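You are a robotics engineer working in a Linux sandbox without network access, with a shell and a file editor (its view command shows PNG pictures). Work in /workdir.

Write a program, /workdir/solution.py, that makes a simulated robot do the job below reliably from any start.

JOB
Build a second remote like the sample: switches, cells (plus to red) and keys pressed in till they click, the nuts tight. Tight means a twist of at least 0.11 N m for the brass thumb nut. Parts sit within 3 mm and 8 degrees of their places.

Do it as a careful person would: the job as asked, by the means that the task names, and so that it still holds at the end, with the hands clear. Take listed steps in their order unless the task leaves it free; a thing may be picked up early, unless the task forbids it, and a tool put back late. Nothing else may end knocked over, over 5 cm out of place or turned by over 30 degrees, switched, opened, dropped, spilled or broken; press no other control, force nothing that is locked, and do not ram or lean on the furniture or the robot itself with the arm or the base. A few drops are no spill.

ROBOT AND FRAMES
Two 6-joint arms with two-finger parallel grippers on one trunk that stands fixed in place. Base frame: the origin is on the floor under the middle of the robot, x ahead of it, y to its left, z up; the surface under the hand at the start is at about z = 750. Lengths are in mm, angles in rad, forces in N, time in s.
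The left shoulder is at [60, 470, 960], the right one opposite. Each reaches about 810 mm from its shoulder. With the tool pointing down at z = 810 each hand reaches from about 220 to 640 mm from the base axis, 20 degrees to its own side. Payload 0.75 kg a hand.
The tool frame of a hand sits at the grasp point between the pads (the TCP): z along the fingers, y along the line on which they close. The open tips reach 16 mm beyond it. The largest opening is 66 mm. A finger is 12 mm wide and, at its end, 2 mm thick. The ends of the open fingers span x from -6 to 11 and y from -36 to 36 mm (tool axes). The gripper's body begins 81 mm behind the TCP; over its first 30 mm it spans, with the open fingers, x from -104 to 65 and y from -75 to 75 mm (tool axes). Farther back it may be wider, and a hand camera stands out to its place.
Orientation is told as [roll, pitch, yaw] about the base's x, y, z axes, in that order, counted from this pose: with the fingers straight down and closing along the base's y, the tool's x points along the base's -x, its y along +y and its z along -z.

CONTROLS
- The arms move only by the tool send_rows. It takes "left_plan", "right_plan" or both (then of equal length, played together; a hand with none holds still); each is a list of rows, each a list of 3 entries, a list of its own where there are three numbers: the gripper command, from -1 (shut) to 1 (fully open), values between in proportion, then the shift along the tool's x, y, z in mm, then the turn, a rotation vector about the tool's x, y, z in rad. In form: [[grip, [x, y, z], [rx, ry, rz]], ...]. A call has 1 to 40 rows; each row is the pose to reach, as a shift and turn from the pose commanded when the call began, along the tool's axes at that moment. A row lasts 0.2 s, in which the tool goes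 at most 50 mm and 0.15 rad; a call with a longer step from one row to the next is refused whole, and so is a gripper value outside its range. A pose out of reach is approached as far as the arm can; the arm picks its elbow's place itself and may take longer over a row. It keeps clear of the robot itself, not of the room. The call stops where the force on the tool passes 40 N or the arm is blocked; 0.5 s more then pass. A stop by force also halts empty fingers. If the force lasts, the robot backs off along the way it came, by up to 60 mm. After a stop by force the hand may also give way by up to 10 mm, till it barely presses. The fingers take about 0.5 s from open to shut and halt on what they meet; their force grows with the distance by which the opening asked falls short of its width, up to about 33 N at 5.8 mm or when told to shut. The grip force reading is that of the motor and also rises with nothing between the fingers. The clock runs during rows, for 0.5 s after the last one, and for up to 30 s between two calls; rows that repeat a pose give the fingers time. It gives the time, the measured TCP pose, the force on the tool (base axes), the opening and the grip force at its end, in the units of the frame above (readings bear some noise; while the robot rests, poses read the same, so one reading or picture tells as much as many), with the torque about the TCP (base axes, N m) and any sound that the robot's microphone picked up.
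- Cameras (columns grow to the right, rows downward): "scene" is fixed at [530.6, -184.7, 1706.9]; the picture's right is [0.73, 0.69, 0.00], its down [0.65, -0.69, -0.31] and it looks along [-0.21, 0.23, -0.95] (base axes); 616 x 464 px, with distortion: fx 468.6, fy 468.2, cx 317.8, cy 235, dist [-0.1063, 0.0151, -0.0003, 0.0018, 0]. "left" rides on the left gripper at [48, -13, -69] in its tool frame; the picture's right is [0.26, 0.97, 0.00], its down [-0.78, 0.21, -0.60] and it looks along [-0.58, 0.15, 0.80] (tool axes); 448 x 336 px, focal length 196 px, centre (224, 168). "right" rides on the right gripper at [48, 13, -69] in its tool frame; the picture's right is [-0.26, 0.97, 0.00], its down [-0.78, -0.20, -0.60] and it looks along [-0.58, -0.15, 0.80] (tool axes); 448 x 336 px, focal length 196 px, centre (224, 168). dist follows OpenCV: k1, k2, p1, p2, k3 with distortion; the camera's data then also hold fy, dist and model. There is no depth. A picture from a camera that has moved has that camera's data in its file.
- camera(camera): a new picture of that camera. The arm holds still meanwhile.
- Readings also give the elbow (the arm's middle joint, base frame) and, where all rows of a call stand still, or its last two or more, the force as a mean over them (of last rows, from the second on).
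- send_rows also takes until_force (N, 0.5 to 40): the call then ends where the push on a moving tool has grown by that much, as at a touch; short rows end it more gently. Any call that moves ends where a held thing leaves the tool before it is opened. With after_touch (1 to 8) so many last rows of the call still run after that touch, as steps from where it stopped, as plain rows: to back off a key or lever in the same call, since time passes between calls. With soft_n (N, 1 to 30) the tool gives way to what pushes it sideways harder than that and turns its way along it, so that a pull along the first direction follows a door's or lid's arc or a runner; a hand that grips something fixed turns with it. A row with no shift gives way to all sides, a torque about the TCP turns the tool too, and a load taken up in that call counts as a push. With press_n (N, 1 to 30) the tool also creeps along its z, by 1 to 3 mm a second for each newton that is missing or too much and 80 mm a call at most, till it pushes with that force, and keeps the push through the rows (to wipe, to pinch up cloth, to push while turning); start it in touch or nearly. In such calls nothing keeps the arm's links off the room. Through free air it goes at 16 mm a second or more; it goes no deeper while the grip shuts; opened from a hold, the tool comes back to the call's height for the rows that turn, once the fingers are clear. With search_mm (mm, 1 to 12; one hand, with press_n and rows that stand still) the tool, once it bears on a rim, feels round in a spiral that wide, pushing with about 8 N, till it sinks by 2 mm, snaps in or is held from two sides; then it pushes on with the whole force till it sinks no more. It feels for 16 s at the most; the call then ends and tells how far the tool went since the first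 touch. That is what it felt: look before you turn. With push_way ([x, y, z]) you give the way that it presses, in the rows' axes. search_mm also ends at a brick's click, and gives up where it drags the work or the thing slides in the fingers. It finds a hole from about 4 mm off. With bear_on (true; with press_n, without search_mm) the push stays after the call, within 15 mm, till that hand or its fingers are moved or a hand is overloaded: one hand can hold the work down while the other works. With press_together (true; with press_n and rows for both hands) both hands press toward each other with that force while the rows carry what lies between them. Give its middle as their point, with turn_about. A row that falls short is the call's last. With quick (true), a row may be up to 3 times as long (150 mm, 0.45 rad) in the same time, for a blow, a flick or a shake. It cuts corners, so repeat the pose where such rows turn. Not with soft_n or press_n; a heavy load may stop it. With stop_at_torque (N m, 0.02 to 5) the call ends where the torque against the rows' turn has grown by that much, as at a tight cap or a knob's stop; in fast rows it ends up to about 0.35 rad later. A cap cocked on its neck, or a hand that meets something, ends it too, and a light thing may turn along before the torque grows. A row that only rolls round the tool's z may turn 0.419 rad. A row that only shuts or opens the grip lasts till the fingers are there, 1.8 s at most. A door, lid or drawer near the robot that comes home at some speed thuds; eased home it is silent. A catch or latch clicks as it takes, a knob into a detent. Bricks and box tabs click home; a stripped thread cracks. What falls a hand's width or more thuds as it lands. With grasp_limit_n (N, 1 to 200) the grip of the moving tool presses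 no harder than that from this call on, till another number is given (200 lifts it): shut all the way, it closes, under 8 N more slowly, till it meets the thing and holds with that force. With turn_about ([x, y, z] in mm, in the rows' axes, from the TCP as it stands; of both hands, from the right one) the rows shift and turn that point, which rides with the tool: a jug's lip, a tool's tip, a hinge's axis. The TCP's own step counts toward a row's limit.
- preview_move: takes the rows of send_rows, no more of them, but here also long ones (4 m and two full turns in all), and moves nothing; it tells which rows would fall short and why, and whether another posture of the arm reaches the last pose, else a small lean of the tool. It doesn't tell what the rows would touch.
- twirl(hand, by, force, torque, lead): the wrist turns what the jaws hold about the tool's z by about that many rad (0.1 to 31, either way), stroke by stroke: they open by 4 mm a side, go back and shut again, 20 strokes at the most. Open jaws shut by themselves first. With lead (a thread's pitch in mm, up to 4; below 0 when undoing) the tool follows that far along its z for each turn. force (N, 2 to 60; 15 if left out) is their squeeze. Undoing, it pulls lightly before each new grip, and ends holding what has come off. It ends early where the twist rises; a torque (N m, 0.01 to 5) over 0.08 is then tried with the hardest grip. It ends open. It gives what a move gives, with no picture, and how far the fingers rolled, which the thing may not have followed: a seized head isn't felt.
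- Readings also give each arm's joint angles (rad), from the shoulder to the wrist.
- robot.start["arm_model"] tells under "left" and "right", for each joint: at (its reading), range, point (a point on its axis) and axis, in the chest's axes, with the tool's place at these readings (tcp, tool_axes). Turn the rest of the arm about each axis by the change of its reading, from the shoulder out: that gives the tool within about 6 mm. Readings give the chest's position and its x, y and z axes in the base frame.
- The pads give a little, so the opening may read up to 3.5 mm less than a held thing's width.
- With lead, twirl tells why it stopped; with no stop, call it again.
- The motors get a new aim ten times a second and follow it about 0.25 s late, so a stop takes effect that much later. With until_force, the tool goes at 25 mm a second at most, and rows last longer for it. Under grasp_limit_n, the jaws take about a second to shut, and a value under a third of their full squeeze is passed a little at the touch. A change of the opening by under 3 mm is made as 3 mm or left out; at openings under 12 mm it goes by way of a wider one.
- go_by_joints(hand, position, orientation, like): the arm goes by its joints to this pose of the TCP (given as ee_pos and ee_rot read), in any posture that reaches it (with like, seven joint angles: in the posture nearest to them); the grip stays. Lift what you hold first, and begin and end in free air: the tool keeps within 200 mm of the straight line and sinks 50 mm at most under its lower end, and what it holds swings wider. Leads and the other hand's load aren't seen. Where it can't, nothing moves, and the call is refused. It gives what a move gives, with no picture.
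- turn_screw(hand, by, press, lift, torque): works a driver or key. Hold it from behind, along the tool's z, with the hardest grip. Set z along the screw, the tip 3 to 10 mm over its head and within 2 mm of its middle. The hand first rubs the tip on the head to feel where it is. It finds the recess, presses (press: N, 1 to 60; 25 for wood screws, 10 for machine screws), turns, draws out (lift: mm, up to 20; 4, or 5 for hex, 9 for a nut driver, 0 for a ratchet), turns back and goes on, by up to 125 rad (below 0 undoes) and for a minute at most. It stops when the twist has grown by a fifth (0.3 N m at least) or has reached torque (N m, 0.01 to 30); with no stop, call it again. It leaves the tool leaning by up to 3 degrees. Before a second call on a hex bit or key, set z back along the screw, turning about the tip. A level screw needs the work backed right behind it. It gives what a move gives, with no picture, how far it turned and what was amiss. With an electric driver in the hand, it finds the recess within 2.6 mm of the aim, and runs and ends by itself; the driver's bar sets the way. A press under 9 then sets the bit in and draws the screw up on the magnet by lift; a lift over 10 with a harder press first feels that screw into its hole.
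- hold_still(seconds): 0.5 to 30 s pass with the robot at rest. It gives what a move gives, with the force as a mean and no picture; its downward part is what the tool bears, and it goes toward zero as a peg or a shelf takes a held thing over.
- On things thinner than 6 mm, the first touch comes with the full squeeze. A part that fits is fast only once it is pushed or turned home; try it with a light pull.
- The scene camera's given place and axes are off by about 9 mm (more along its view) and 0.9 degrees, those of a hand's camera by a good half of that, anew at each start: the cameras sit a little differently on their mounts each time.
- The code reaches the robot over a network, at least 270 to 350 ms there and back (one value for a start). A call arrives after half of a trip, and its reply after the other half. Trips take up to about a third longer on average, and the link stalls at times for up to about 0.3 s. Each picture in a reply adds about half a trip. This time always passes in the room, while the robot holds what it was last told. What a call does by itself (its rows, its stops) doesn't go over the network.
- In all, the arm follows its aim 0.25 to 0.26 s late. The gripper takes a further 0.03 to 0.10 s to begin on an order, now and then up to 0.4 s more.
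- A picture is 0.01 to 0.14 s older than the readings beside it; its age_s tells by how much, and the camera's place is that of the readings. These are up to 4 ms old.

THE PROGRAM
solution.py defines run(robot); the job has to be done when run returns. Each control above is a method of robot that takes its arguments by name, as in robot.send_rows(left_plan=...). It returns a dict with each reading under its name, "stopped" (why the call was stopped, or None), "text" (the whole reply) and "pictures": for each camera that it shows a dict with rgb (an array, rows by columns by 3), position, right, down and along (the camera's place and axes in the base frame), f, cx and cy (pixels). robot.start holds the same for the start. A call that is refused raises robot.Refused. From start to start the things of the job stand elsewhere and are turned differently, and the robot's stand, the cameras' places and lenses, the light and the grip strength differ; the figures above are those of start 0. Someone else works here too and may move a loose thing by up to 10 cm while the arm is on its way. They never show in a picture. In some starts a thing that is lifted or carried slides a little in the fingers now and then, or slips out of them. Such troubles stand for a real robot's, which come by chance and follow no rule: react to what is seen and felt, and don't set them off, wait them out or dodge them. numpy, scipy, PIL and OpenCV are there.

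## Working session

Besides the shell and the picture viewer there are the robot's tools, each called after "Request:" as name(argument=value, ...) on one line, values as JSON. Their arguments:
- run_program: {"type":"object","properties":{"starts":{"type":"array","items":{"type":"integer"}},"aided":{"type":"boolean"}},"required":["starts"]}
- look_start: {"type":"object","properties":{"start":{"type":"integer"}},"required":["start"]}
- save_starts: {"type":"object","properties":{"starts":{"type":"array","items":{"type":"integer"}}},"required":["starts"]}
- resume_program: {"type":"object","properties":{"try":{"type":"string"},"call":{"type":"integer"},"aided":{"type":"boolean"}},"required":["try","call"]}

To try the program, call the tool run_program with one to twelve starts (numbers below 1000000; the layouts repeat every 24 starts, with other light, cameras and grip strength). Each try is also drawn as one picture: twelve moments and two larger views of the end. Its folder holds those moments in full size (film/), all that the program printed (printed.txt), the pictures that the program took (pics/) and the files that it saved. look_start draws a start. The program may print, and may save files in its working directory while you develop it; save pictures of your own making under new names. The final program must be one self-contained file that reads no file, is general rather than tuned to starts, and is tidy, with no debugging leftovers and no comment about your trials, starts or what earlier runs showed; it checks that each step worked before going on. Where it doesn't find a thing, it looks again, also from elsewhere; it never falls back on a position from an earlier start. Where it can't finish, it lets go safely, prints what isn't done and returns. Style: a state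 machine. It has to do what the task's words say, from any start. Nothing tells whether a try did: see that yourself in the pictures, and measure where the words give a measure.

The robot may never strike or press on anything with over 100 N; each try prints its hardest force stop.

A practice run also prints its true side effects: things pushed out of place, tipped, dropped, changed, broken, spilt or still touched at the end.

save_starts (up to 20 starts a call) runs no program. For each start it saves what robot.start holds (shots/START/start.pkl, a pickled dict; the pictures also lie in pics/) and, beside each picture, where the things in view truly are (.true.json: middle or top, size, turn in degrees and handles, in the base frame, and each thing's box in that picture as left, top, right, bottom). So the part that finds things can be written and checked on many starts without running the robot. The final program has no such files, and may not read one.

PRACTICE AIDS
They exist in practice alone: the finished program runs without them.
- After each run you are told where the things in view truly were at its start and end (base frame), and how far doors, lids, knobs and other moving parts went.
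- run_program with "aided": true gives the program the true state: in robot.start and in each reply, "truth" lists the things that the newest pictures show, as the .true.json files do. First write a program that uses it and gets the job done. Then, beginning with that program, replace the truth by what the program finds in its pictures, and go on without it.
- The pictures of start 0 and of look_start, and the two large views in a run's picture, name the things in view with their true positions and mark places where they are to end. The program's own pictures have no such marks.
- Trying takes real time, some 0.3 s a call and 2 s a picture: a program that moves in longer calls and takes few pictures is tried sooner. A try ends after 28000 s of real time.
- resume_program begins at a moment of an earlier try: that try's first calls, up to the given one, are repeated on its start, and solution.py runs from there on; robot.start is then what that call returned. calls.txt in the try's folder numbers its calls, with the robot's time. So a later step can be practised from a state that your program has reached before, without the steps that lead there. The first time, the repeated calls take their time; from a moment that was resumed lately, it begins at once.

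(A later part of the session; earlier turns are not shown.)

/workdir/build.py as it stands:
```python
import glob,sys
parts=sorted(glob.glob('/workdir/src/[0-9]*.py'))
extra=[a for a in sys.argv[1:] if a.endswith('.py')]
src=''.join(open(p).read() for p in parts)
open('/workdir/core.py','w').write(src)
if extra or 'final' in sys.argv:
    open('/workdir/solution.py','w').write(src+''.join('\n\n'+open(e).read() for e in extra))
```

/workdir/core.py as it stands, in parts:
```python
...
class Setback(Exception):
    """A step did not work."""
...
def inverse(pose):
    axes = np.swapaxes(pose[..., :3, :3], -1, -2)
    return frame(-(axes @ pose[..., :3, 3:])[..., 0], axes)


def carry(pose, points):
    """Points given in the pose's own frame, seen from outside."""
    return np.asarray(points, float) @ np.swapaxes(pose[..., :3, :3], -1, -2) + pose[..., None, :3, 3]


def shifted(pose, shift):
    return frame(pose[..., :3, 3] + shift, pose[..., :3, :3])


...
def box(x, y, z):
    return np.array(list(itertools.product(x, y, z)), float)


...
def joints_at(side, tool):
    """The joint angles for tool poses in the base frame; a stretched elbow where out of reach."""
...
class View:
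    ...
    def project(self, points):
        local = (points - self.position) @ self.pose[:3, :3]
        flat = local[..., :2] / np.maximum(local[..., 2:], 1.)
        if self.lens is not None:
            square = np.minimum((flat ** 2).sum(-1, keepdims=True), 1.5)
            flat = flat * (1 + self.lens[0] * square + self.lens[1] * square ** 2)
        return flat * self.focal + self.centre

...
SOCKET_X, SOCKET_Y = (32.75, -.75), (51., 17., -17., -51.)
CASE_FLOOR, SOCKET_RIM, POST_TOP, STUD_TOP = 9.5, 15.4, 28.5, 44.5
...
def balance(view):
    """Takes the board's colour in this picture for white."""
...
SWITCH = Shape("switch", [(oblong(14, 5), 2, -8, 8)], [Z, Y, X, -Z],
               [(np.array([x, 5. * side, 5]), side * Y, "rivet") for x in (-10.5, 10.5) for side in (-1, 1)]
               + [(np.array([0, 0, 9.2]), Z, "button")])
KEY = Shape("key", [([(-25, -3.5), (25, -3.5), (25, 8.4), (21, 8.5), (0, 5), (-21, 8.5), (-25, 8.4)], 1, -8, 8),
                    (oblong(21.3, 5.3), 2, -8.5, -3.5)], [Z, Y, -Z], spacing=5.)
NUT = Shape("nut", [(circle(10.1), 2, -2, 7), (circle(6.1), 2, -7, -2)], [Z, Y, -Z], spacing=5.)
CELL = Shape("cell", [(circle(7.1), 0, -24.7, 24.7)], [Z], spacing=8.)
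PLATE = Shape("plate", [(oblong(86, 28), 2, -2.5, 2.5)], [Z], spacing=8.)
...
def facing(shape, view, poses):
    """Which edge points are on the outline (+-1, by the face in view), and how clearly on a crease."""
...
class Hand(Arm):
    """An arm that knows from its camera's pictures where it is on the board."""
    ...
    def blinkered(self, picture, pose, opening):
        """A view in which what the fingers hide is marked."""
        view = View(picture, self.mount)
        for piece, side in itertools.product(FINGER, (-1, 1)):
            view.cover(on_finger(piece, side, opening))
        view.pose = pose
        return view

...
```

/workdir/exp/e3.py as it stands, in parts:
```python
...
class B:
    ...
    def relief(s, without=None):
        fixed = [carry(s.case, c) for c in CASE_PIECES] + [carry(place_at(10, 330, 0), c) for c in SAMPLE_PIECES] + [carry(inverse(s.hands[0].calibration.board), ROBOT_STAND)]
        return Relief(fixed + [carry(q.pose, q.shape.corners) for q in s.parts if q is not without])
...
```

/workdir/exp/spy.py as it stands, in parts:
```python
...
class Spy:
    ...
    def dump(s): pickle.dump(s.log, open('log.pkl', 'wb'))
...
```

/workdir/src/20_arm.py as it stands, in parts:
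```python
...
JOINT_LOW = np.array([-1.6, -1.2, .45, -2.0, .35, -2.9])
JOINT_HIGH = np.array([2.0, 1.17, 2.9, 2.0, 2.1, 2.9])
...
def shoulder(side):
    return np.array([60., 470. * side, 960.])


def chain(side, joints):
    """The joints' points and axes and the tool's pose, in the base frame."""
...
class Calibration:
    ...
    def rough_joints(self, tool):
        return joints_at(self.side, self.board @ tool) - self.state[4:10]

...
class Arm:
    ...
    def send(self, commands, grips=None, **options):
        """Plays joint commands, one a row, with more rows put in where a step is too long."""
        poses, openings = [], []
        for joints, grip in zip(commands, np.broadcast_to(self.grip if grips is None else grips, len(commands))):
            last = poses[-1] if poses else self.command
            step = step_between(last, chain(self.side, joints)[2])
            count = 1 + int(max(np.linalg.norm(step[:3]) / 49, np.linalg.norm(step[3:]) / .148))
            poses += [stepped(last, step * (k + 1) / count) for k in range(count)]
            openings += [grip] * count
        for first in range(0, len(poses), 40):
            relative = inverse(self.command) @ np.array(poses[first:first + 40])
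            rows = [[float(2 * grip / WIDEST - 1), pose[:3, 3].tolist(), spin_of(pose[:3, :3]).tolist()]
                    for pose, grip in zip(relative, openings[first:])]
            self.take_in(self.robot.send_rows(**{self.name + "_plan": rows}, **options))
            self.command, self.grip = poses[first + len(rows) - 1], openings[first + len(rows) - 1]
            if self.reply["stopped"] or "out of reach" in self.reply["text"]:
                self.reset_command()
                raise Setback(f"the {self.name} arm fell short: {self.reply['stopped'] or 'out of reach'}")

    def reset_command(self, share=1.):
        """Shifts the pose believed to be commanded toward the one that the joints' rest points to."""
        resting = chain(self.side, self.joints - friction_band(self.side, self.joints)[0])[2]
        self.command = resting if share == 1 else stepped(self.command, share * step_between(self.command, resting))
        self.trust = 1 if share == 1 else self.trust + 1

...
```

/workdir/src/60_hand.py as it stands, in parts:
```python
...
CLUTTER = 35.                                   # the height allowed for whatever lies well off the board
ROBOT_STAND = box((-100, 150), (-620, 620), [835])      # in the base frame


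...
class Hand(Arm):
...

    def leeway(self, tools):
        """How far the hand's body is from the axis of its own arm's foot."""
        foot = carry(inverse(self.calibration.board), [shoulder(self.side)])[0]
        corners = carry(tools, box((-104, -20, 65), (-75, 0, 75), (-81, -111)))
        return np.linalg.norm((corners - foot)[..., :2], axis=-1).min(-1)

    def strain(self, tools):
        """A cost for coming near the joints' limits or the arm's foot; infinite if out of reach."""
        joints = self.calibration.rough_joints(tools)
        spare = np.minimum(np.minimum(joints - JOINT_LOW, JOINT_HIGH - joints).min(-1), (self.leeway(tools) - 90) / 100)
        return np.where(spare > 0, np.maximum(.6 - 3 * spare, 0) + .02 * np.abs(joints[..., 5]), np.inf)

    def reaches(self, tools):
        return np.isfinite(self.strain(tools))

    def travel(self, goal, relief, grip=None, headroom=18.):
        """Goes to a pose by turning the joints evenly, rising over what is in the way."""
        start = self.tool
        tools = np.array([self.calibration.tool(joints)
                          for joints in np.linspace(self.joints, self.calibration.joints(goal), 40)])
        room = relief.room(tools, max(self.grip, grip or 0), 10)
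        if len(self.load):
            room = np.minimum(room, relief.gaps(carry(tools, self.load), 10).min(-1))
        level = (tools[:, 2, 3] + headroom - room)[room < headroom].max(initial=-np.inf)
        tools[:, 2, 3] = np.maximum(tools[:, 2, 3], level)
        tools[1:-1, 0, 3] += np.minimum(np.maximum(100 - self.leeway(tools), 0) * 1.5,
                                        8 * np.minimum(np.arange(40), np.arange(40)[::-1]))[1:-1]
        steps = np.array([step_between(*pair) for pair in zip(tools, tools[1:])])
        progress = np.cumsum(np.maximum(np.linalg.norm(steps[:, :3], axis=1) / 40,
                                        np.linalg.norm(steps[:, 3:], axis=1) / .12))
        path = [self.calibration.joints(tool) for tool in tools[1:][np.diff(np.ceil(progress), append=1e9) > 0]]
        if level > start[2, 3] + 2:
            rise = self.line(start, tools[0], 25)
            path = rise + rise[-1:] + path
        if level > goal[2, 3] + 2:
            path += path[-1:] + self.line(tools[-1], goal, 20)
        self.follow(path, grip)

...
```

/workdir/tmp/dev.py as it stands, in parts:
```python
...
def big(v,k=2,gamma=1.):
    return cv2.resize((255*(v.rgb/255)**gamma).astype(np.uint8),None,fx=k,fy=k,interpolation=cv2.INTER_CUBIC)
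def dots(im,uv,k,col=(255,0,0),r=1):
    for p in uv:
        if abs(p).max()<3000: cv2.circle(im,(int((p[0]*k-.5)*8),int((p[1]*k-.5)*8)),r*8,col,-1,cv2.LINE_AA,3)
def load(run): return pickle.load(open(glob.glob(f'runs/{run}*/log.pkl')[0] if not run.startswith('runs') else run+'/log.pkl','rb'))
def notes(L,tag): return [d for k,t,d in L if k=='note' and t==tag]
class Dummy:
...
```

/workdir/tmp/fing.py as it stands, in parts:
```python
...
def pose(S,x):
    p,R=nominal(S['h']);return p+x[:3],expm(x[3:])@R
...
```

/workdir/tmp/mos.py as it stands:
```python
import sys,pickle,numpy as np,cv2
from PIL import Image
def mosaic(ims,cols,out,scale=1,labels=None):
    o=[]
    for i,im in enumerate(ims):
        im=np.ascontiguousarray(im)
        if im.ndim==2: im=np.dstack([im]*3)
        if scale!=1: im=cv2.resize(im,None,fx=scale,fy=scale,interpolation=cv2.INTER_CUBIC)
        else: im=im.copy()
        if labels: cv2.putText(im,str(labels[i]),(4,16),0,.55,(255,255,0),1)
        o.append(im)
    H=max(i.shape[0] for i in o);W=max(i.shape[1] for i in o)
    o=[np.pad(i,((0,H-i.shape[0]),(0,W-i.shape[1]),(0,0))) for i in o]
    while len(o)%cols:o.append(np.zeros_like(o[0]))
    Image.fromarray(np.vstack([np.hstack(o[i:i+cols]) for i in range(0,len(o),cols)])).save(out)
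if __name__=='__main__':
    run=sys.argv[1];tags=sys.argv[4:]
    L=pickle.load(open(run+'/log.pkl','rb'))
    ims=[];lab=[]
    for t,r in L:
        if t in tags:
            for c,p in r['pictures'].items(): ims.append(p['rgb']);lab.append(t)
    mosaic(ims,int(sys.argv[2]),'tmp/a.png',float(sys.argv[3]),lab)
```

Request:
resume_program(try="007_start24", call=87)

```text
start 24: the program ran to its end; ended at 319 s after 420 calls; force stops 0; side effects: none; picture: runs/010_start24/film.png
truly, at the start (base frame, mm): clear key plate middle [434.0, -70.0, 770.0], turned -90.0 degrees; key switch middle [286.0, 24.0, 764.0], turned 84.0 degrees; key switch middle [255.0, 68.0, 755.0], turned 164.0 degrees; key switch middle [472.0, 275.0, 764.0], turned 28.0 degrees; key switch middle [350.0, 320.0, 764.0], turned -63.0 degrees; key switch middle [473.0, 160.0, 764.0], turned -38.0 degrees; key switch middle [450.0, 343.0, 764.0], turned -15.0 degrees; key switch middle [253.0, 259.0, 759.0], turned 174.0 degrees; key switch middle [407.0, 272.0, 764.0], turned 160.0 degrees; orange cell middle [439.0, -215.0, 766.0], turned -90.0 degrees; orange cell middle [391.0, -215.0, 766.0], turned -90.0 degrees; brass thumb nut middle [361.0, -282.0, 760.0], turned -1.0 degrees; brass thumb nut middle [472.0, -267.0, 766.0], turned -160.0 degrees; blue rocker key middle [279.0, -30.0, 768.0], turned 1.0 degrees; red rocker key middle [279.0, -181.0, 768.0], turned -55.0 degrees; green rocker key middle [291.0, -262.0, 768.0], turned 156.0 degrees
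truly, at the end (base frame, mm): clear key plate middle [434.0, -70.0, 770.0], turned -90.0 degrees; key switch middle [286.0, 24.0, 764.0], turned 84.0 degrees; key switch middle [255.0, 68.0, 755.0], turned 164.0 degrees; key switch middle [472.0, 275.0, 764.0], turned 28.0 degrees; key switch middle [350.0, 320.0, 764.0], turned -63.0 degrees; key switch middle [473.0, 160.0, 764.0], turned -38.0 degrees; key switch middle [450.0, 343.0, 764.0], turned -15.0 degrees; key switch middle [253.0, 259.0, 759.0], turned 174.0 degrees; key switch middle [407.0, 272.0, 764.0], turned 160.0 degrees; orange cell middle [439.0, -215.0, 766.0], turned -90.0 degrees; orange cell middle [391.0, -215.0, 766.0], turned -90.0 degrees; brass thumb nut middle [361.0, -282.0, 760.0], turned -1.0 degrees; brass thumb nut middle [472.0, -267.0, 766.0], turned -160.0 degrees; blue rocker key middle [279.0, -30.0, 768.0], turned 1.0 degrees; red rocker key middle [279.0, -181.0, 768.0], turned -55.0 degrees; green rocker key middle [291.0, -262.0, 768.0], turned 156.0 degrees
```

```bash
cd /workdir; cat > tmp/t14.py <<'E'
from dev import *
import re
from scipy.optimize import least_squares
B=[];OK=[]
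for run in('008','010'):
  for T,t in notes(load(run),'pv'):
    m=re.search(r'row (3) \(row 3: the arm would meet[^;]*; short by ([\d.]+) mm and ([\d.]+)',t)
    if m and float(m[3])<.02: B.append(shifted(T,float(m[2])*X))
    elif 'short' not in t: OK.append(T)
B=np.array(B);OK=np.array(OK);print(len(B),len(OK))
pickle.dump((B,OK),open('tmp/body.pkl','wb'))
far=B[np.abs(B[:,1,3]-470)>190];print(len(far))
def dist(p,T):
    S=p[2:].reshape(-1,4);C=np.vstack([S[:,:3],S[:,:3]*[1,-1,1]]);r=np.tile(S[:,3],2)
    P=carry(T,C);dx=P[...,0]-p[0];dz=P[...,2]-p[1]
    return (np.hypot(np.maximum(dx,0),np.maximum(dz,0))+np.minimum(np.maximum(dx,dz),0)-r).min(-1)
rs=np.random.default_rng(0);res=[]
for k in range(40):
    p0=np.r_[150,833,(np.array([[-80,10,-100,45],[0,55,-95,45],[45,0,-100,45],[0,20,-50,40],[0,15,0,30],[0,0,-170,60]])+rs.normal(0,12,(6,4))).ravel()]
    r=least_squares(lambda p:np.r_[dist(p,far),(p[:2]-[150,833])*.05,(p[2:]-p0[2:])*.01],p0,loss='soft_l1',f_scale=1.5);res.append((r.cost,r.x))
res.sort(key=lambda a:a[0])
for c,p in res[:3]: print(c,p[:2],p[2:].reshape(-1,4).round().tolist(),np.percentile(dist(p,far),[0,5,50,95,100]))
E
OMP_NUM_THREADS=1 python3 tmp/t14.py
```

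```text
473 105
280
556.8129266077145 [160.56 824.5 ] [[-99.0, -7.0, -114.0, 38.0], [2.0, 41.0, -84.0, 55.0], [64.0, 6.0, -79.0, 21.0], [2.0, 31.0, -44.0, 51.0], [2.0, 30.0, 2.0, 33.0], [-7.0, -28.0, -169.0, 45.0]] [-8.49 -4.88 -0.06  4.71  7.39]
556.8995405301644 [160.58 824.49] [[-99.0, 7.0, -114.0, 37.0], [2.0, 41.0, -84.0, 55.0], [64.0, -6.0, -79.0, 21.0], [2.0, 31.0, -44.0, 51.0], [2.0, 30.0, 2.0, 33.0], [-5.0, 2.0, -160.0, 71.0]] [-8.49 -4.88 -0.07  4.73  7.38]
557.1107036224023 [161.11 824.69] [[-98.0, 6.0, -114.0, 38.0], [2.0, 41.0, -84.0, 55.0], [64.0, -6.0, -79.0, 20.0], [2.0, 31.0, -43.0, 51.0], [3.0, 30.0, 2.0, 32.0], [-21.0, 15.0, -164.0, 37.0]] [-8.48 -4.94 -0.07  4.77  7.46]
```

```bash
cd /workdir; cat > tmp/t15.py <<'E'
from dev import *
from scipy.optimize import least_squares
B,OK=pickle.load(open('tmp/body.pkl','rb'))
S=np.array([[-99,0,-114,41],[2,41,-84,55],[2,-41,-84,55],[64,0,-79,24],[2,31,-44,51],[2,-31,-44,51],[2,30,2,33],[2,-30,2,33],[0,0,-165,60]],float)
def parts(p,T):
    P=carry(T,S[:,:3]);dx=P[...,0]-160.5;dz=P[...,2]-824.5
    a=(np.hypot(np.maximum(dx,0),np.maximum(dz,0))-S[:,3]).min(-1)
    b=(np.hypot(P[...,0]-p[1],P[...,1]-470)-p[0]-S[:,3]).min(-1)
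    return a,b
near=B[np.abs(B[:,1,3]-470)<190]
r=least_squares(lambda p:np.minimum(*parts(p,near)),[60,60],loss='soft_l1',f_scale=3);print(r.x)
for p in(r.x,[65,60],[75,60]):
    a,b=parts(p,B);d=np.minimum(a,b);print(p,np.percentile(d[a<b],[0,5,50,95,99,100]),np.percentile(d[a>b],[0,5,50,95,100]),(a>b).sum())
    print(np.sort(np.minimum(*parts(p,OK)))[:10])
a,b=parts([65,60],B);d=np.minimum(a,b)
for i in np.argsort(-d)[:10]: print(d[i].round(),a[i].round(),b[i].round(),B[i,:3,3],B[i,:3,2],joints_at(1,B[i]))
E
OMP_NUM_THREADS=1 python3 tmp/t15.py
```

```text
[53.4  68.14]
[53.4  68.14] [-36.55  -6.13  -0.03   7.01  13.97  16.57] [-55.71 -31.03   0.37  23.96  28.86] 53
[-45.53 -38.57 -15.1  -14.81  -9.53  -7.15  -4.7   -2.73  -1.83  -0.94]
[65, 60] [-36.55  -6.22  -0.08   6.42  11.95  16.57] [-61.49 -32.15  -2.47  18.89  23.48] 60
[-49.83 -47.39 -23.99 -14.81 -12.51  -9.53  -7.15  -4.7   -1.83  -0.94]
[75, 60] [-36.55  -6.32  -0.11   5.55   9.51  13.34] [-71.49 -41.68  -8.7   12.21  14.28] 69
[-59.83 -57.39 -33.99 -22.51 -14.81  -9.53  -7.15  -7.11  -4.7   -1.83]
23.0 37.0 23.0 [193.93 406.55 896.26] [-0.1   0.39 -0.91] [ 0.74 -0.28  2.52 -0.23  1.27 -0.42]
23.0 28.0 23.0 [203.53 486.14 878.63] [-0.41  0.22 -0.88] [ 0.13 -0.15  2.5  -0.18  1.26 -0.56]
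23.0 44.0 23.0 [189.76 533.51 901.22] [-0.15 -0.41 -0.9 ] [-0.73 -0.26  2.49  0.21  1.32  0.44]
19.0 29.0 19.0 [246.07 600.22 836.13] [ 0.09  0.39 -0.92] [-0.3  -0.18  2.71 -0.77  0.52 -1.78]
19.0 45.0 19.0 [187.58 472.22 901.85] [-0.41  0.14 -0.9 ] [ 0.12 -0.28  2.51 -0.09  1.36 -0.22]
17.0 32.0 17.0 [186.99 382.49 886.29] [-0.37 -0.14 -0.92] [ 0.29 -0.26  2.54  0.26  1.2   0.91]
17.0 17.0 24.0 [251.57 399.35 832.5 ] [ 0.31  0.12 -0.94] [ 0.63 -0.24  2.76 -0.62  0.51  2.11]
16.0 43.0 16.0 [194.68 451.96 894.78] [-0.56 -0.28 -0.78] [-0.15 -0.07  2.43  0.19  1.44  0.47]
15.0 15.0 21.0 [262.99 468.61 817.98] [ 0.29  0.34 -0.9 ] [ 0.44 -0.12  2.79 -0.97  0.55 -0.39]
14.0 46.0 14.0 [277.66 417.81 858.83] [ 0.45  0.16 -0.88] [ 0.58 -0.33  2.77 -0.83  0.54 -1.64]
```

```bash
cd /workdir; python3 - <<'E'
p='/workdir/src/60_hand.py';s=open(p).read()
a=s.index('    def leeway');b=s.index('    def reaches')
s=s[:a]+'''    def leeway(self, tools):
        """How much nearer the hand may come to the robot's stand and to its own arm's foot."""
        x, y, z = np.moveaxis(carry(self.calibration.board @ tools, HAND_BALLS[:, :3]), -1, 0)
        stand = np.hypot(np.maximum(x - STAND_EDGE, 0), np.maximum(z - STAND_TOP, 0))
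        foot = np.hypot(x - shoulder(self.side)[0], y - shoulder(self.side)[1]) - FOOT_RADIUS
        return (np.minimum(stand, foot) - HAND_BALLS[:, 3]).min(-1)

    def strain(self, tools):
        """A cost for coming near the joints' limits or the robot; infinite if out of reach."""
        joints = self.calibration.rough_joints(tools)
        spare = np.minimum(np.minimum(joints - JOINT_LOW, JOINT_HIGH - joints).min(-1), self.leeway(tools) / 60)
        return np.where(spare > 0, np.maximum(.8 - 4 * spare, 0) + .02 * np.abs(joints[..., 5]), np.inf)

'''+s[b:]
s=s.replace('''ROBOT_STAND = box((-100, 150), (-620, 620), [835])      # in the base frame
''','''# The robot keeps these balls of the hand (middle, radius) off its stand and off the arm's foot.
HAND_BALLS = np.array([(-99, 0, -114, 41), (2, 41, -84, 55), (2, -41, -84, 55), (64, 0, -79, 24), (2, 36, -44, 51),
                       (2, -36, -44, 51), (2, 36, 2, 33), (2, -36, 2, 33), (0, 0, -165, 60)], float)
STAND_EDGE, STAND_TOP, FOOT_RADIUS = 166., 830., 84.
''')
s=s.replace('''        tools[1:-1, 0, 3] += np.minimum(np.maximum(100 - self.leeway(tools), 0) * 1.5,
                                        8 * np.minimum(np.arange(40), np.arange(40)[::-1]))[1:-1]
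''','''        tools[1:-1, :3, 3] += np.outer(np.maximum(10 - self.leeway(tools[1:-1]), 0), [1.3, 0, .7])
''')
open(p,'w').write(s)
p='/workdir/src/20_arm.py';s=open(p).read()
s=s.replace('''            if self.reply["stopped"] or "out of reach" in self.reply["text"]:
                self.reset_command()
                raise Setback(f"the {self.name} arm fell short: {self.reply['stopped'] or 'out of reach'}")
''','''            if self.reply["stopped"]:
                self.command, self.trust = chain(self.side, self.joints)[2], 1
                raise Setback(f"the {self.name} arm was {self.reply['stopped']}")
            if "out of reach" in self.reply["text"]:
                self.reset_command()
''')
open(p,'w').write(s)
p='/workdir/exp/e3.py';s=open(p).read()
s=s.replace(" + [carry(inverse(s.hands[0].calibration.board), ROBOT_STAND)]","");open(p,'w').write(s)
E
python3 build.py exp/spy.py exp/e3.py exp/e3m.py
```

```text
(no output)
```

Request:
resume_program(try="007_start24", call=87, aided=true)

```text
start 24: the program ran to its end; ended at 342 s after 81 calls; force stops 0; side effects: rm switch7 is still touched; picture: runs/011_start24/film.png
truly, at the start (base frame, mm): clear key plate middle [434.0, -70.0, 770.0], turned -90.0 degrees; key switch middle [286.0, 24.0, 764.0], turned 84.0 degrees; key switch middle [255.0, 68.0, 755.0], turned 164.0 degrees; key switch middle [472.0, 275.0, 764.0], turned 28.0 degrees; key switch middle [350.0, 320.0, 764.0], turned -63.0 degrees; key switch middle [473.0, 160.0, 764.0], turned -38.0 degrees; key switch middle [450.0, 343.0, 764.0], turned -15.0 degrees; key switch middle [253.0, 259.0, 759.0], turned 174.0 degrees; key switch middle [407.0, 272.0, 764.0], turned 160.0 degrees; orange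 cell middle [439.0, -215.0, 766.0], turned -90.0 degrees; orange cell middle [391.0, -215.0, 766.0], turned -90.0 degrees; brass thumb nut middle [361.0, -282.0, 760.0], turned -1.0 degrees; brass thumb nut middle [472.0, -267.0, 766.0], turned -160.0 degrees; blue rocker key middle [279.0, -30.0, 768.0], turned 1.0 degrees; red rocker key middle [279.0, -181.0, 768.0], turned -55.0 degrees; green rocker key middle [291.0, -262.0, 768.0], turned 156.0 degrees
truly, at the end (base frame, mm): clear key plate middle [434.0, -70.0, 770.0], turned -90.0 degrees; key switch middle [286.0, 23.0, 764.0], turned 84.0 degrees; key switch middle [255.0, 68.0, 755.0], turned 164.0 degrees; key switch middle [473.0, 275.0, 764.0], turned 29.0 degrees; key switch middle [350.0, 320.0, 764.0], turned -64.0 degrees; key switch middle [473.0, 160.0, 764.0], turned -38.0 degrees; key switch middle [450.0, 343.0, 764.0], turned -15.0 degrees; key switch middle [380.0, 202.0, 778.0], turned 90.0 degrees; key switch middle [417.0, 168.0, 783.0], turned -94.0 degrees; orange cell middle [439.0, -215.0, 766.0], turned -90.0 degrees; orange cell middle [391.0, -215.0, 766.0], turned -90.0 degrees; brass thumb nut middle [361.0, -282.0, 760.0], turned -1.0 degrees; brass thumb nut middle [472.0, -267.0, 766.0], turned -160.0 degrees; blue rocker key middle [279.0, -30.0, 768.0], turned 1.0 degrees; red rocker key middle [279.0, -181.0, 768.0], turned -55.0 degrees; green rocker key middle [291.0, -262.0, 768.0], turned 156.0 degrees
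.74] width 26.7 32.6 [-1.34  1.41  0.11]
 in hand [-0.81 -0.06  0.22] [ 0.01 -0.09 -0.16] 1.05 marks 209 210 [ 0.46 -0.23 -0.3 ] [ 9.18 -0.02]
 in hand [ 0.16 -0.06  0.3 ] [-0.06  2.21 -0.07] 1.31 marks 185 206 [0.32 0.16 0.01] [ 9.24 -0.03]
 align [[-0.3, -0.6, -0.6], [1.1, -1.0, 1.2], [-1.7, 1.4, -1.3], [0.6, -0.4, 0.3], [0.8, -0.8, -0.0]]
   5 off [ 0.49 -0.42  5.01] F [-0.4   0.44  1.32] w 26.7 []
   3.5 off [ 0.38 -0.84  2.55] F [ 0.59 -0.35  1.41] w 26.7 []
   2 off [-0.43 -0.59  1.64] F [-3.2   3.35  0.69] w 26.7 []
   0 off [ 0.41 -1.12  0.97] F [ 0.89 -0.9   5.59] w 26.7 []
   ('press', 5) off [ 1.24 -0.43  0.08] F [ 1.26 -2.31  7.56] w 26.7 []
   ('press', 10) off [ 1.34 -0.43 -0.02] F [ 0.14 -0.84 11.17] w 26.7 []
   ('press', 15) off [ 1.54 -0.57 -0.14] F [-1.56  1.27 16.27] w 26.7 []
   ('press', 22) off [ 3.57 -2.78 -0.22] F [-3.68  2.72 19.76] w 26.7 []
   released off [ 2.33 -1.58  0.34] F [-1.44  1.19 -0.91] w 26.7 []
[([376.0, 206.0, 780.0], 2)]
 inspect [ 32.15 122.29   5.01] [0.07 0.16 0.01] [0. 1. 0.] 1.53
plan 3.1 28.0 False 36
 take [ 0.05 -0.17 -0.11] miss [-0.3  -0.33 -0.5 ] [-2.11  1.22 -4.54] [-1.9   0.58 -3.43] width 26.7 32.9 [ 1.56 -0.13  1.63]
 in hand [-0.49  0.05  0.11] [-0.01 -0.38  0.1 ] 1.07 marks 87 0 [-1.18 -0.18 -0.62] [ 9.   -1.99]
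 put [ 1.29 -0.    0.02] [0.1 2.2 0.2]
 inspect [-71.4  126.58   7.99] [-0.18 -3.63 -0.01] [-0.  0.  1.] 1.66
plan 0.2 10.0 True 54
 take [ 0.17  0.09 -0.08] miss [ 0.6  -1.26  0.34] [-0.33 -0.24  0.36] [-0.33 -0.24  0.36] width 9.0 33.0 [ 1.46 -0.8  -0.12]
 in hand [-0.87 -0.05  0.03] [-0.06 -0.25  0.05] 0.54 marks 149 8 [-0.54  0.64 -0.4 ] [ 9.   -1.99]
 in hand [-0.29 -0.05 -0.  ] [-0.04  1.08  0.  ] 0.56 marks 124 3 [0.01 0.   0.09] [ 9.   -1.99]
 align [[-0.7, 0.0, -1.6], [0.5, -0.6, -0.3], [-0.5, 0.2, 0.4], [1.0, -0.8, 0.4], [-1.6, 1.1, -0.8]]
   5 off [ 0.69 -0.54  6.59] F [ 1.17 -0.43 10.16] w 9.0 []
   3.5 off [ 0.63 -0.6   6.6 ] F [-4.6   3.95  3.31] w 9.0 []
   2 off [ 1.59 -0.97  6.19] F [ 0.38  0.21 14.96] w 9.0 []
   0 off [ 1.81 -1.3   6.08] F [-0.91  1.8  16.83] w 9.0 []
   ('press', 5) off [ 0.13 -0.07  6.2 ] F [ 2.25 -1.87  9.6 ] w 9.0 []
   ('press', 10) off [ 1.11 -1.17  5.87] F [0.24 0.13 8.55] w 9.0 []
   ('press', 15) off [ 1.22 -1.39  5.87] F [-0.9   1.22 15.84] w 9.0 []
   ('press', 22) off [ 4.08 -3.42  5.9 ] F [-2.65  3.06 18.81] w 9.0 []
   released off [ 6.32 -4.03  6.16] F [ 1.16 -0.71  0.63] w 16.0 []
[([380.0, 202.0, 778.0], 0), ([417.0, 168.0, 783.0], 30)]
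```

```bash
cd /workdir; head -5 runs/011_start24/printed.txt; cat >> tmp/dev.py <<'E'
SHAPES={s.name:s for s in(SWITCH,KEY,NUT,CELL,PLATE)}
def look_views(L):
    H={}
    for n,m,cal,cmd in notes(L,'state')[-1]: H[n]=Hand(Dummy(L),n,cal['state'][:4]);H[n].mount=m
    out=[]
    for d in notes(L,'look'):
        v=H[d['hand']].blinkered(d['shot'][0],d['pose'],d['shot'][2]);balance(v);v.d=d;v.tool=v.pose@inverse(H[d['hand']].mount);out.append(v)
    return out
def draw_shape(im,v,shape,P,k,col=(255,0,255)):
    o,c=facing(shape,v,P[None]);p=v.project(carry(P,shape.points));dots(im,p[(o[0]!=0)|(c[0]>.3)],k,col)
def draw_case(im,v,case,k):
    for x in SOCKET_X:
        for y in SOCKET_Y:
            P=carry(case,box((x-14,x+14),(y-5,y+5),[SOCKET_RIM]))
            if ((P-v.position)@v.pose[:3,2]).min()>10: dots(im,v.project(P),k,(255,0,0))
E
cat > tmp/sh.py <<'E'
from dev import *
L=load(sys.argv[1]);V=look_views(L);ims=[];lab=[];k=float(sys.argv[2]);cols=int(sys.argv[3])
held={i:P for i,_,P in notes(L,'held')}
for i,v in enumerate(V):
    if sys.argv[4:] and str(i) not in sys.argv[4:] and v.d['tag'] not in sys.argv[4:]: continue
    im=big(v,k,.7);draw_case(im,v,v.d['case'],k)
    if v.d['part']: draw_shape(im,v,SHAPES[v.d['part'][0]],v.d['part'][2],k)
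    ims.append(im);lab.append(f"{i} {v.d['tag']} {v.d['marks'][0]} {v.d['marks'][1]}")
mosaic(ims,cols,'tmp/a.png',labels=lab)
E
OMP_NUM_THREADS=1 python3 tmp/sh.py 011 1 4; python3 - <<'E'
import sys;sys.path.insert(0,'tmp')
from dev import *
L=load('011');S=set()
for k,kw,r in L:
    if k=='send_rows': S|=set(r)
print(S)
print([r['text'] for k,kw,r in L if k=='send_rows' and kw.get('press_n')==22][0])
E
```

```text
 inspect [-121.16  109.13   -1.  ] [-0.19 -0.43  0.01] [ 0. -0.  1.] 0.79
plan 0.5 28.0 True 4
 take [-0.1   0.1   0.39] miss [ 1.51 -1.76  1.59] [-0.79  0.79  0.53] [ 0.07 -0.02  0.74] width 26.7 32.6 [-1.34  1.41  0.11]
 in hand [-0.81 -0.06  0.22] [ 0.01 -0.09 -0.16] 1.05 marks 209 210 [ 0.46 -0.23 -0.3 ] [ 9.18 -0.02]
 in hand [ 0.16 -0.06  0.3 ] [-0.06  2.21 -0.07] 1.31 marks 185 206 [0.32 0.16 0.01] [ 9.24 -0.03]
{"left joints allow a turn about the tool's z of", 'right_ee_rot', 'left_elbow', 'right_elbow', 'left_joint angles', 'right_mean force', 'left_grasp_force', 'pictures', 'right_ft_force', 'right_grip_width', 'stopped', 'right_grasp_force', 'chest position', 'truth', 't', 'left_mean force', 'right_ee_pos', 'left_grip_width', 'left_ee_rot', 'left_ee_pos', 'text', 'right_ft_torque', 'right_joint angles', 'chest axes', 'left_ft_torque', 'left_ft_force'}
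t: 245.0
left_ee_pos: [382.5, 195.2, 792.9]
left_ee_rot: [0.0, 0.018, -1.564]
left_ft_force: [-5.4, 4.0, 21.2]
left_mean force: [-3.68, 2.72, 19.76]
left_ft_torque: [0.34, 0.24, -0.01]
left_grip_width: 26.7
left_grasp_force: 33.1
left_joint angles: [0.712, 0.52, 0.0, 1.772, -0.019, 0.862, -0.84]
left_elbow: [211.9, 339.0, 1191.1]
right_ee_pos: [387.7, -469.2, 1102.9]
right_ee_rot: [-0.007, 0.009, 0.0]
right_ft_force: [0.6, 0.6, 0.0]
right_mean force: [-0.12, 0.24, -0.05]
right_ft_torque: [0.0, -0.02, 0.02]
right_grip_width: 65.9
right_grasp_force: 0.0
right_joint angles: [0.007, -0.091, 0.0, 1.534, -0.007, 1.709, 0.005]
right_elbow: [91.9, -470.1, 1263.9]
left joints allow a turn about the tool's z of: [2.094, -3.84]
chest position: [-0.3, 0.1, 960.1]
chest axes: [[1.0, 0.0, 0.0004], [0.0, 1.0, 0.0001], [-0.0004, -0.0001, 1.0]]
```

View /workdir/tmp/a.png

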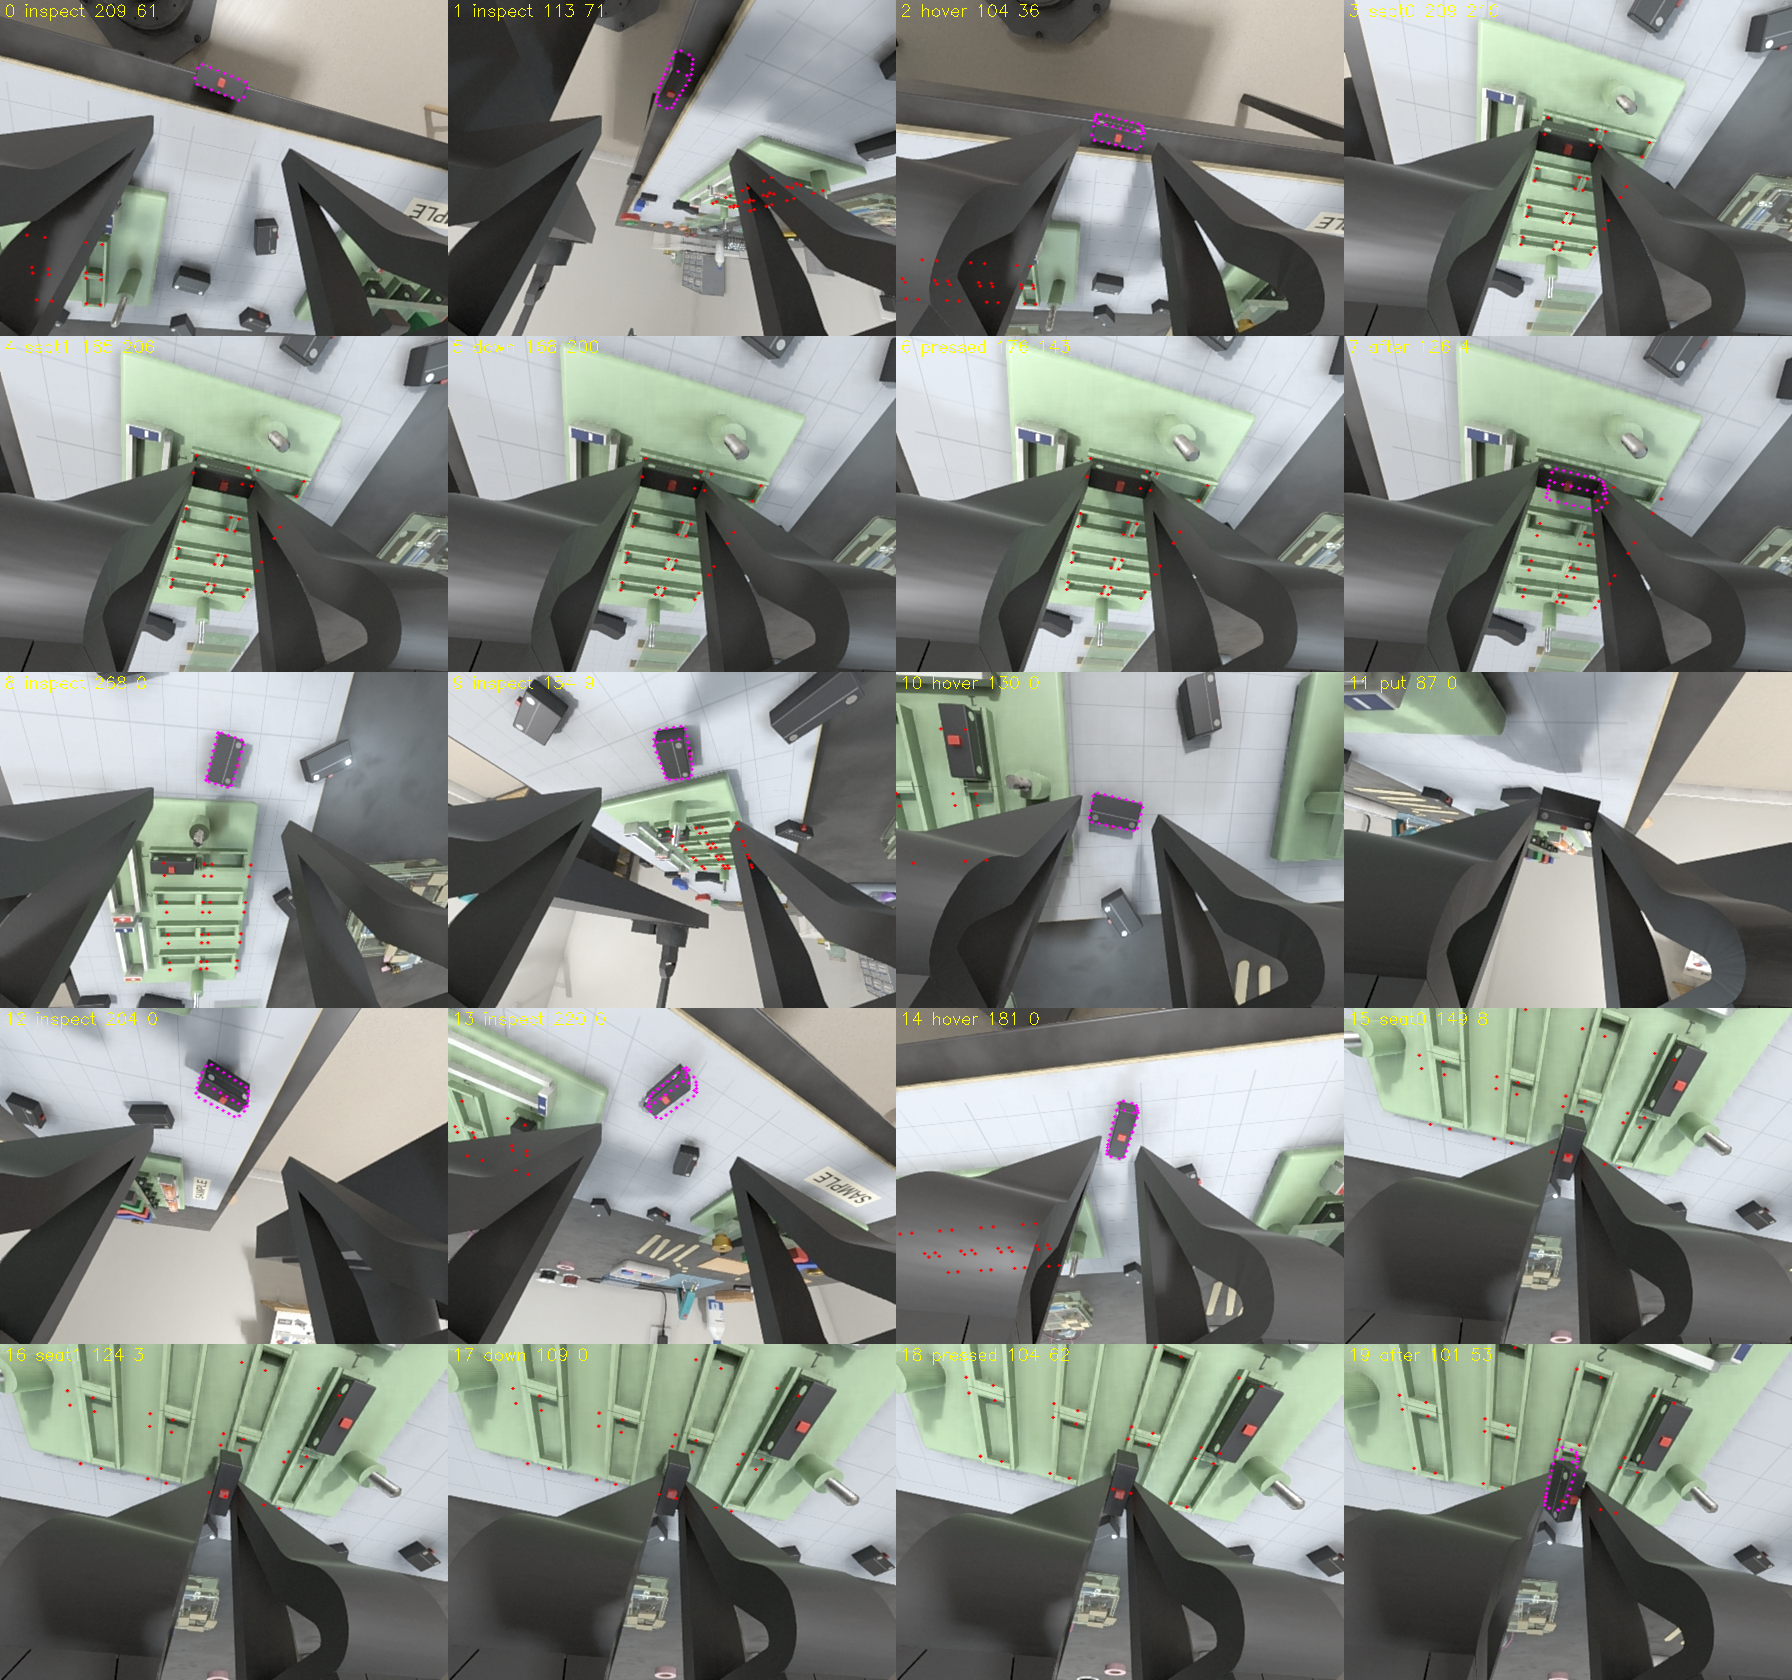

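```bash
cd /workdir; cat > tmp/cl.py <<'E'
from dev import *
L=load(sys.argv[1]);n=0;a,b=int(sys.argv[2]),int(sys.argv[3]);h=sys.argv[4] if len(sys.argv)>4 else 'left'
for k,kw,r in L[1:]:
    if k=='note': continue
    n+=1
    if a<=n<=b:
        if k=='camera': print(n,k);continue
        pl=kw.get(h+'_plan')
        print(n,k[:4],r['t'],len(pl) if pl else '',np.array(pl[-1][1]) if pl else '',{x:(np.round(y,2).tolist() if not isinstance(y,str) else y) for x,y in kw.items() if 'plan' not in x},r[h+'_ee_pos'],r[h+'_ee_rot'],r[h+'_ft_force'],r[h+'_grip_width'],r['stopped'] or '',[l for l in r['text'].split('\n') if not l.startswith(('t:', 'left_', 'right_', 'chest', 'left joints', 'right joints'))] or '')
E
python3 tmp/cl.py 011 15 34; python3 tmp/cl.py 011 37 45;  python3 tmp/cl.py 011 74 81
```

```text
15 camera
16 send 226.5 4 [ 0.3  -0.38 -0.48] {} [379.0, 198.8, 800.3] [-0.014, 0.04, -1.564] [-1.4, 1.1, -0.2] 26.7  
17 send 228.1 4 [-0.18  0.21 -0.25] {} [381.7, 196.5, 802.8] [-0.009, 0.035, -1.564] [2.5, -1.4, -0.9] 26.7  
18 send 229.8 4 [ 0.27 -0.33  0.29] {} [379.4, 198.3, 801.2] [-0.01, 0.037, -1.564] [0.3, -0.4, 0.0] 26.7  
19 send 231.4 4 [-0.08  0.13 -0.06] {} [379.2, 198.6, 801.5] [-0.014, 0.04, -1.564] [-0.9, -0.4, -0.3] 26.7  
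20 send 233.0 4 [ 1.59 -0.69 11.38] {} [380.5, 197.5, 798.1] [-0.009, 0.035, -1.564] [-1.5, 0.7, 1.8] 26.7  
21 send 234.4 3 [ 1.36 -2.    2.95] {} [380.5, 197.2, 795.7] [-0.012, 0.028, -1.564] [-0.8, -0.3, 1.0] 26.7  
22 send 235.9 3 [-3.91  2.08 -2.32] {} [379.6, 197.3, 794.7] [-0.01, 0.038, -1.562] [-3.3, 3.9, 1.3] 26.7  
23 send 237.3 3 [ 4.09 -1.99  5.87] {} [380.5, 196.9, 794.1] [-0.011, 0.03, -1.564] [0.5, -0.1, 6.9] 26.7  
24 camera
25 send 239.6 5 [0 0 0] {'press_n': 5, 'push_way': [-0.04, 0.0, 1.0]} [380.3, 197.3, 793.1] [-0.012, 0.03, -1.564] [1.5, -2.5, 7.6] 26.7  
26 send 241.4 5 [0 0 0] {'press_n': 10, 'push_way': [-0.04, 0.0, 1.0]} [380.4, 197.3, 793.0] [-0.012, 0.03, -1.564] [-1.2, -0.3, 13.4] 26.7  
27 send 243.2 5 [0 0 0] {'press_n': 15, 'push_way': [-0.04, 0.0, 1.0]} [380.6, 197.2, 792.9] [-0.011, 0.028, -1.564] [-1.4, 0.7, 17.3] 26.7  
28 send 245.0 5 [0 0 0] {'press_n': 22, 'push_way': [-0.04, 0.0, 1.0]} [382.5, 195.2, 792.9] [0.0, 0.018, -1.564] [-5.4, 4.0, 21.2] 26.7  
29 camera
30 send 247.8 3 [-0.  0. -0.] {} [382.4, 194.9, 793.2] [0.0, 0.018, -1.564] [-1.2, 1.0, -1.0] 26.7  
31 send 248.8 1 [  0.88  -0.22 -29.99] {} [375.4, 201.4, 794.6] [-0.037, 0.05, -1.564] [2.1, -1.8, -2.3] 26.7  
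32 camera
33 send 252.5 11 [ 39.67  24.81 -13.91] {} [400.9, 241.9, 816.9] [0.0, 0.232, -1.742] [0.7, -0.6, -0.3] 65.8  
34 camera
37 send 265.4 30 [ 7.82  3.96 26.29] {} [414.5, 269.3, 795.7] [-0.028, 0.433, -0.234] [0.7, -0.2, -1.0] 36.8  
38 camera
39 send 267.9 6 [-6.49  0.03 12.82] {} [415.3, 269.5, 781.2] [-0.031, 0.426, -0.215] [0.4, 0.4, -0.7] 36.8  
40 send 269.9 6 [-2.49  0.08  5.62] {} [417.0, 267.9, 779.3] [-0.031, 0.419, -0.224] [0.4, 0.8, 4.4] 36.7  
41 send 271.5 4 [0.03 0.18 1.04] {} [416.9, 268.5, 778.3] [-0.033, 0.419, -0.218] [0.8, 0.8, 5.4] 36.7  
42 send 273.1 4 [0.07 0.06 0.84] {} [416.8, 268.6, 778.2] [-0.03, 0.419, -0.217] [1.6, -0.3, 4.8] 36.7  
43 send 274.9 4 [-0.  0.  0.] {} [417.0, 268.4, 777.9] [-0.028, 0.417, -0.213] [1.7, 0.8, 2.4] 26.7  
44 send 277.2 7 [  9.79  -1.08 -25.94] {} [417.7, 268.3, 801.0] [-0.025, 0.417, -0.211] [1.7, -0.6, -1.1] 26.7  
45 send 283.4 26 [108.4 -19.6  57.7] {} [295.1, 272.9, 795.7] [0.012, -0.775, 1.185] [1.2, 0.0, -0.7] 26.7  
74 send 331.7 5 [0 0 0] {'press_n': 5, 'push_way': [0.02, 0.01, 1.0]} [418.5, 165.5, 799.5] [-0.028, -0.01, 0.018] [1.9, -1.3, 4.2] 9.0  
75 send 333.5 5 [0 0 0] {'press_n': 10, 'push_way': [0.02, 0.01, 1.0]} [419.4, 164.5, 799.2] [-0.032, -0.016, 0.019] [-1.5, 1.4, 14.7] 9.0  
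76 send 335.3 5 [0 0 0] {'press_n': 15, 'push_way': [0.02, 0.01, 1.0]} [419.5, 164.3, 799.2] [-0.033, -0.017, 0.019] [-1.1, 1.7, 15.9] 9.0  
77 send 337.1 5 [0 0 0] {'press_n': 22, 'push_way': [0.02, 0.01, 1.0]} [422.2, 162.5, 799.3] [-0.044, -0.03, 0.019] [-3.2, 4.0, 22.6] 9.0  
78 camera
79 send 340.3 3 [0. 0. 0.] {} [422.4, 162.0, 799.5] [-0.045, -0.033, 0.019] [0.9, -1.3, 0.7] 16.0  
80 send 341.3 1 [ -0.34  -0.95 -29.98] {} [414.8, 167.9, 801.2] [-0.01, 0.009, 0.019] [-1.2, 1.2, -0.8] 16.0  
81 camera
```

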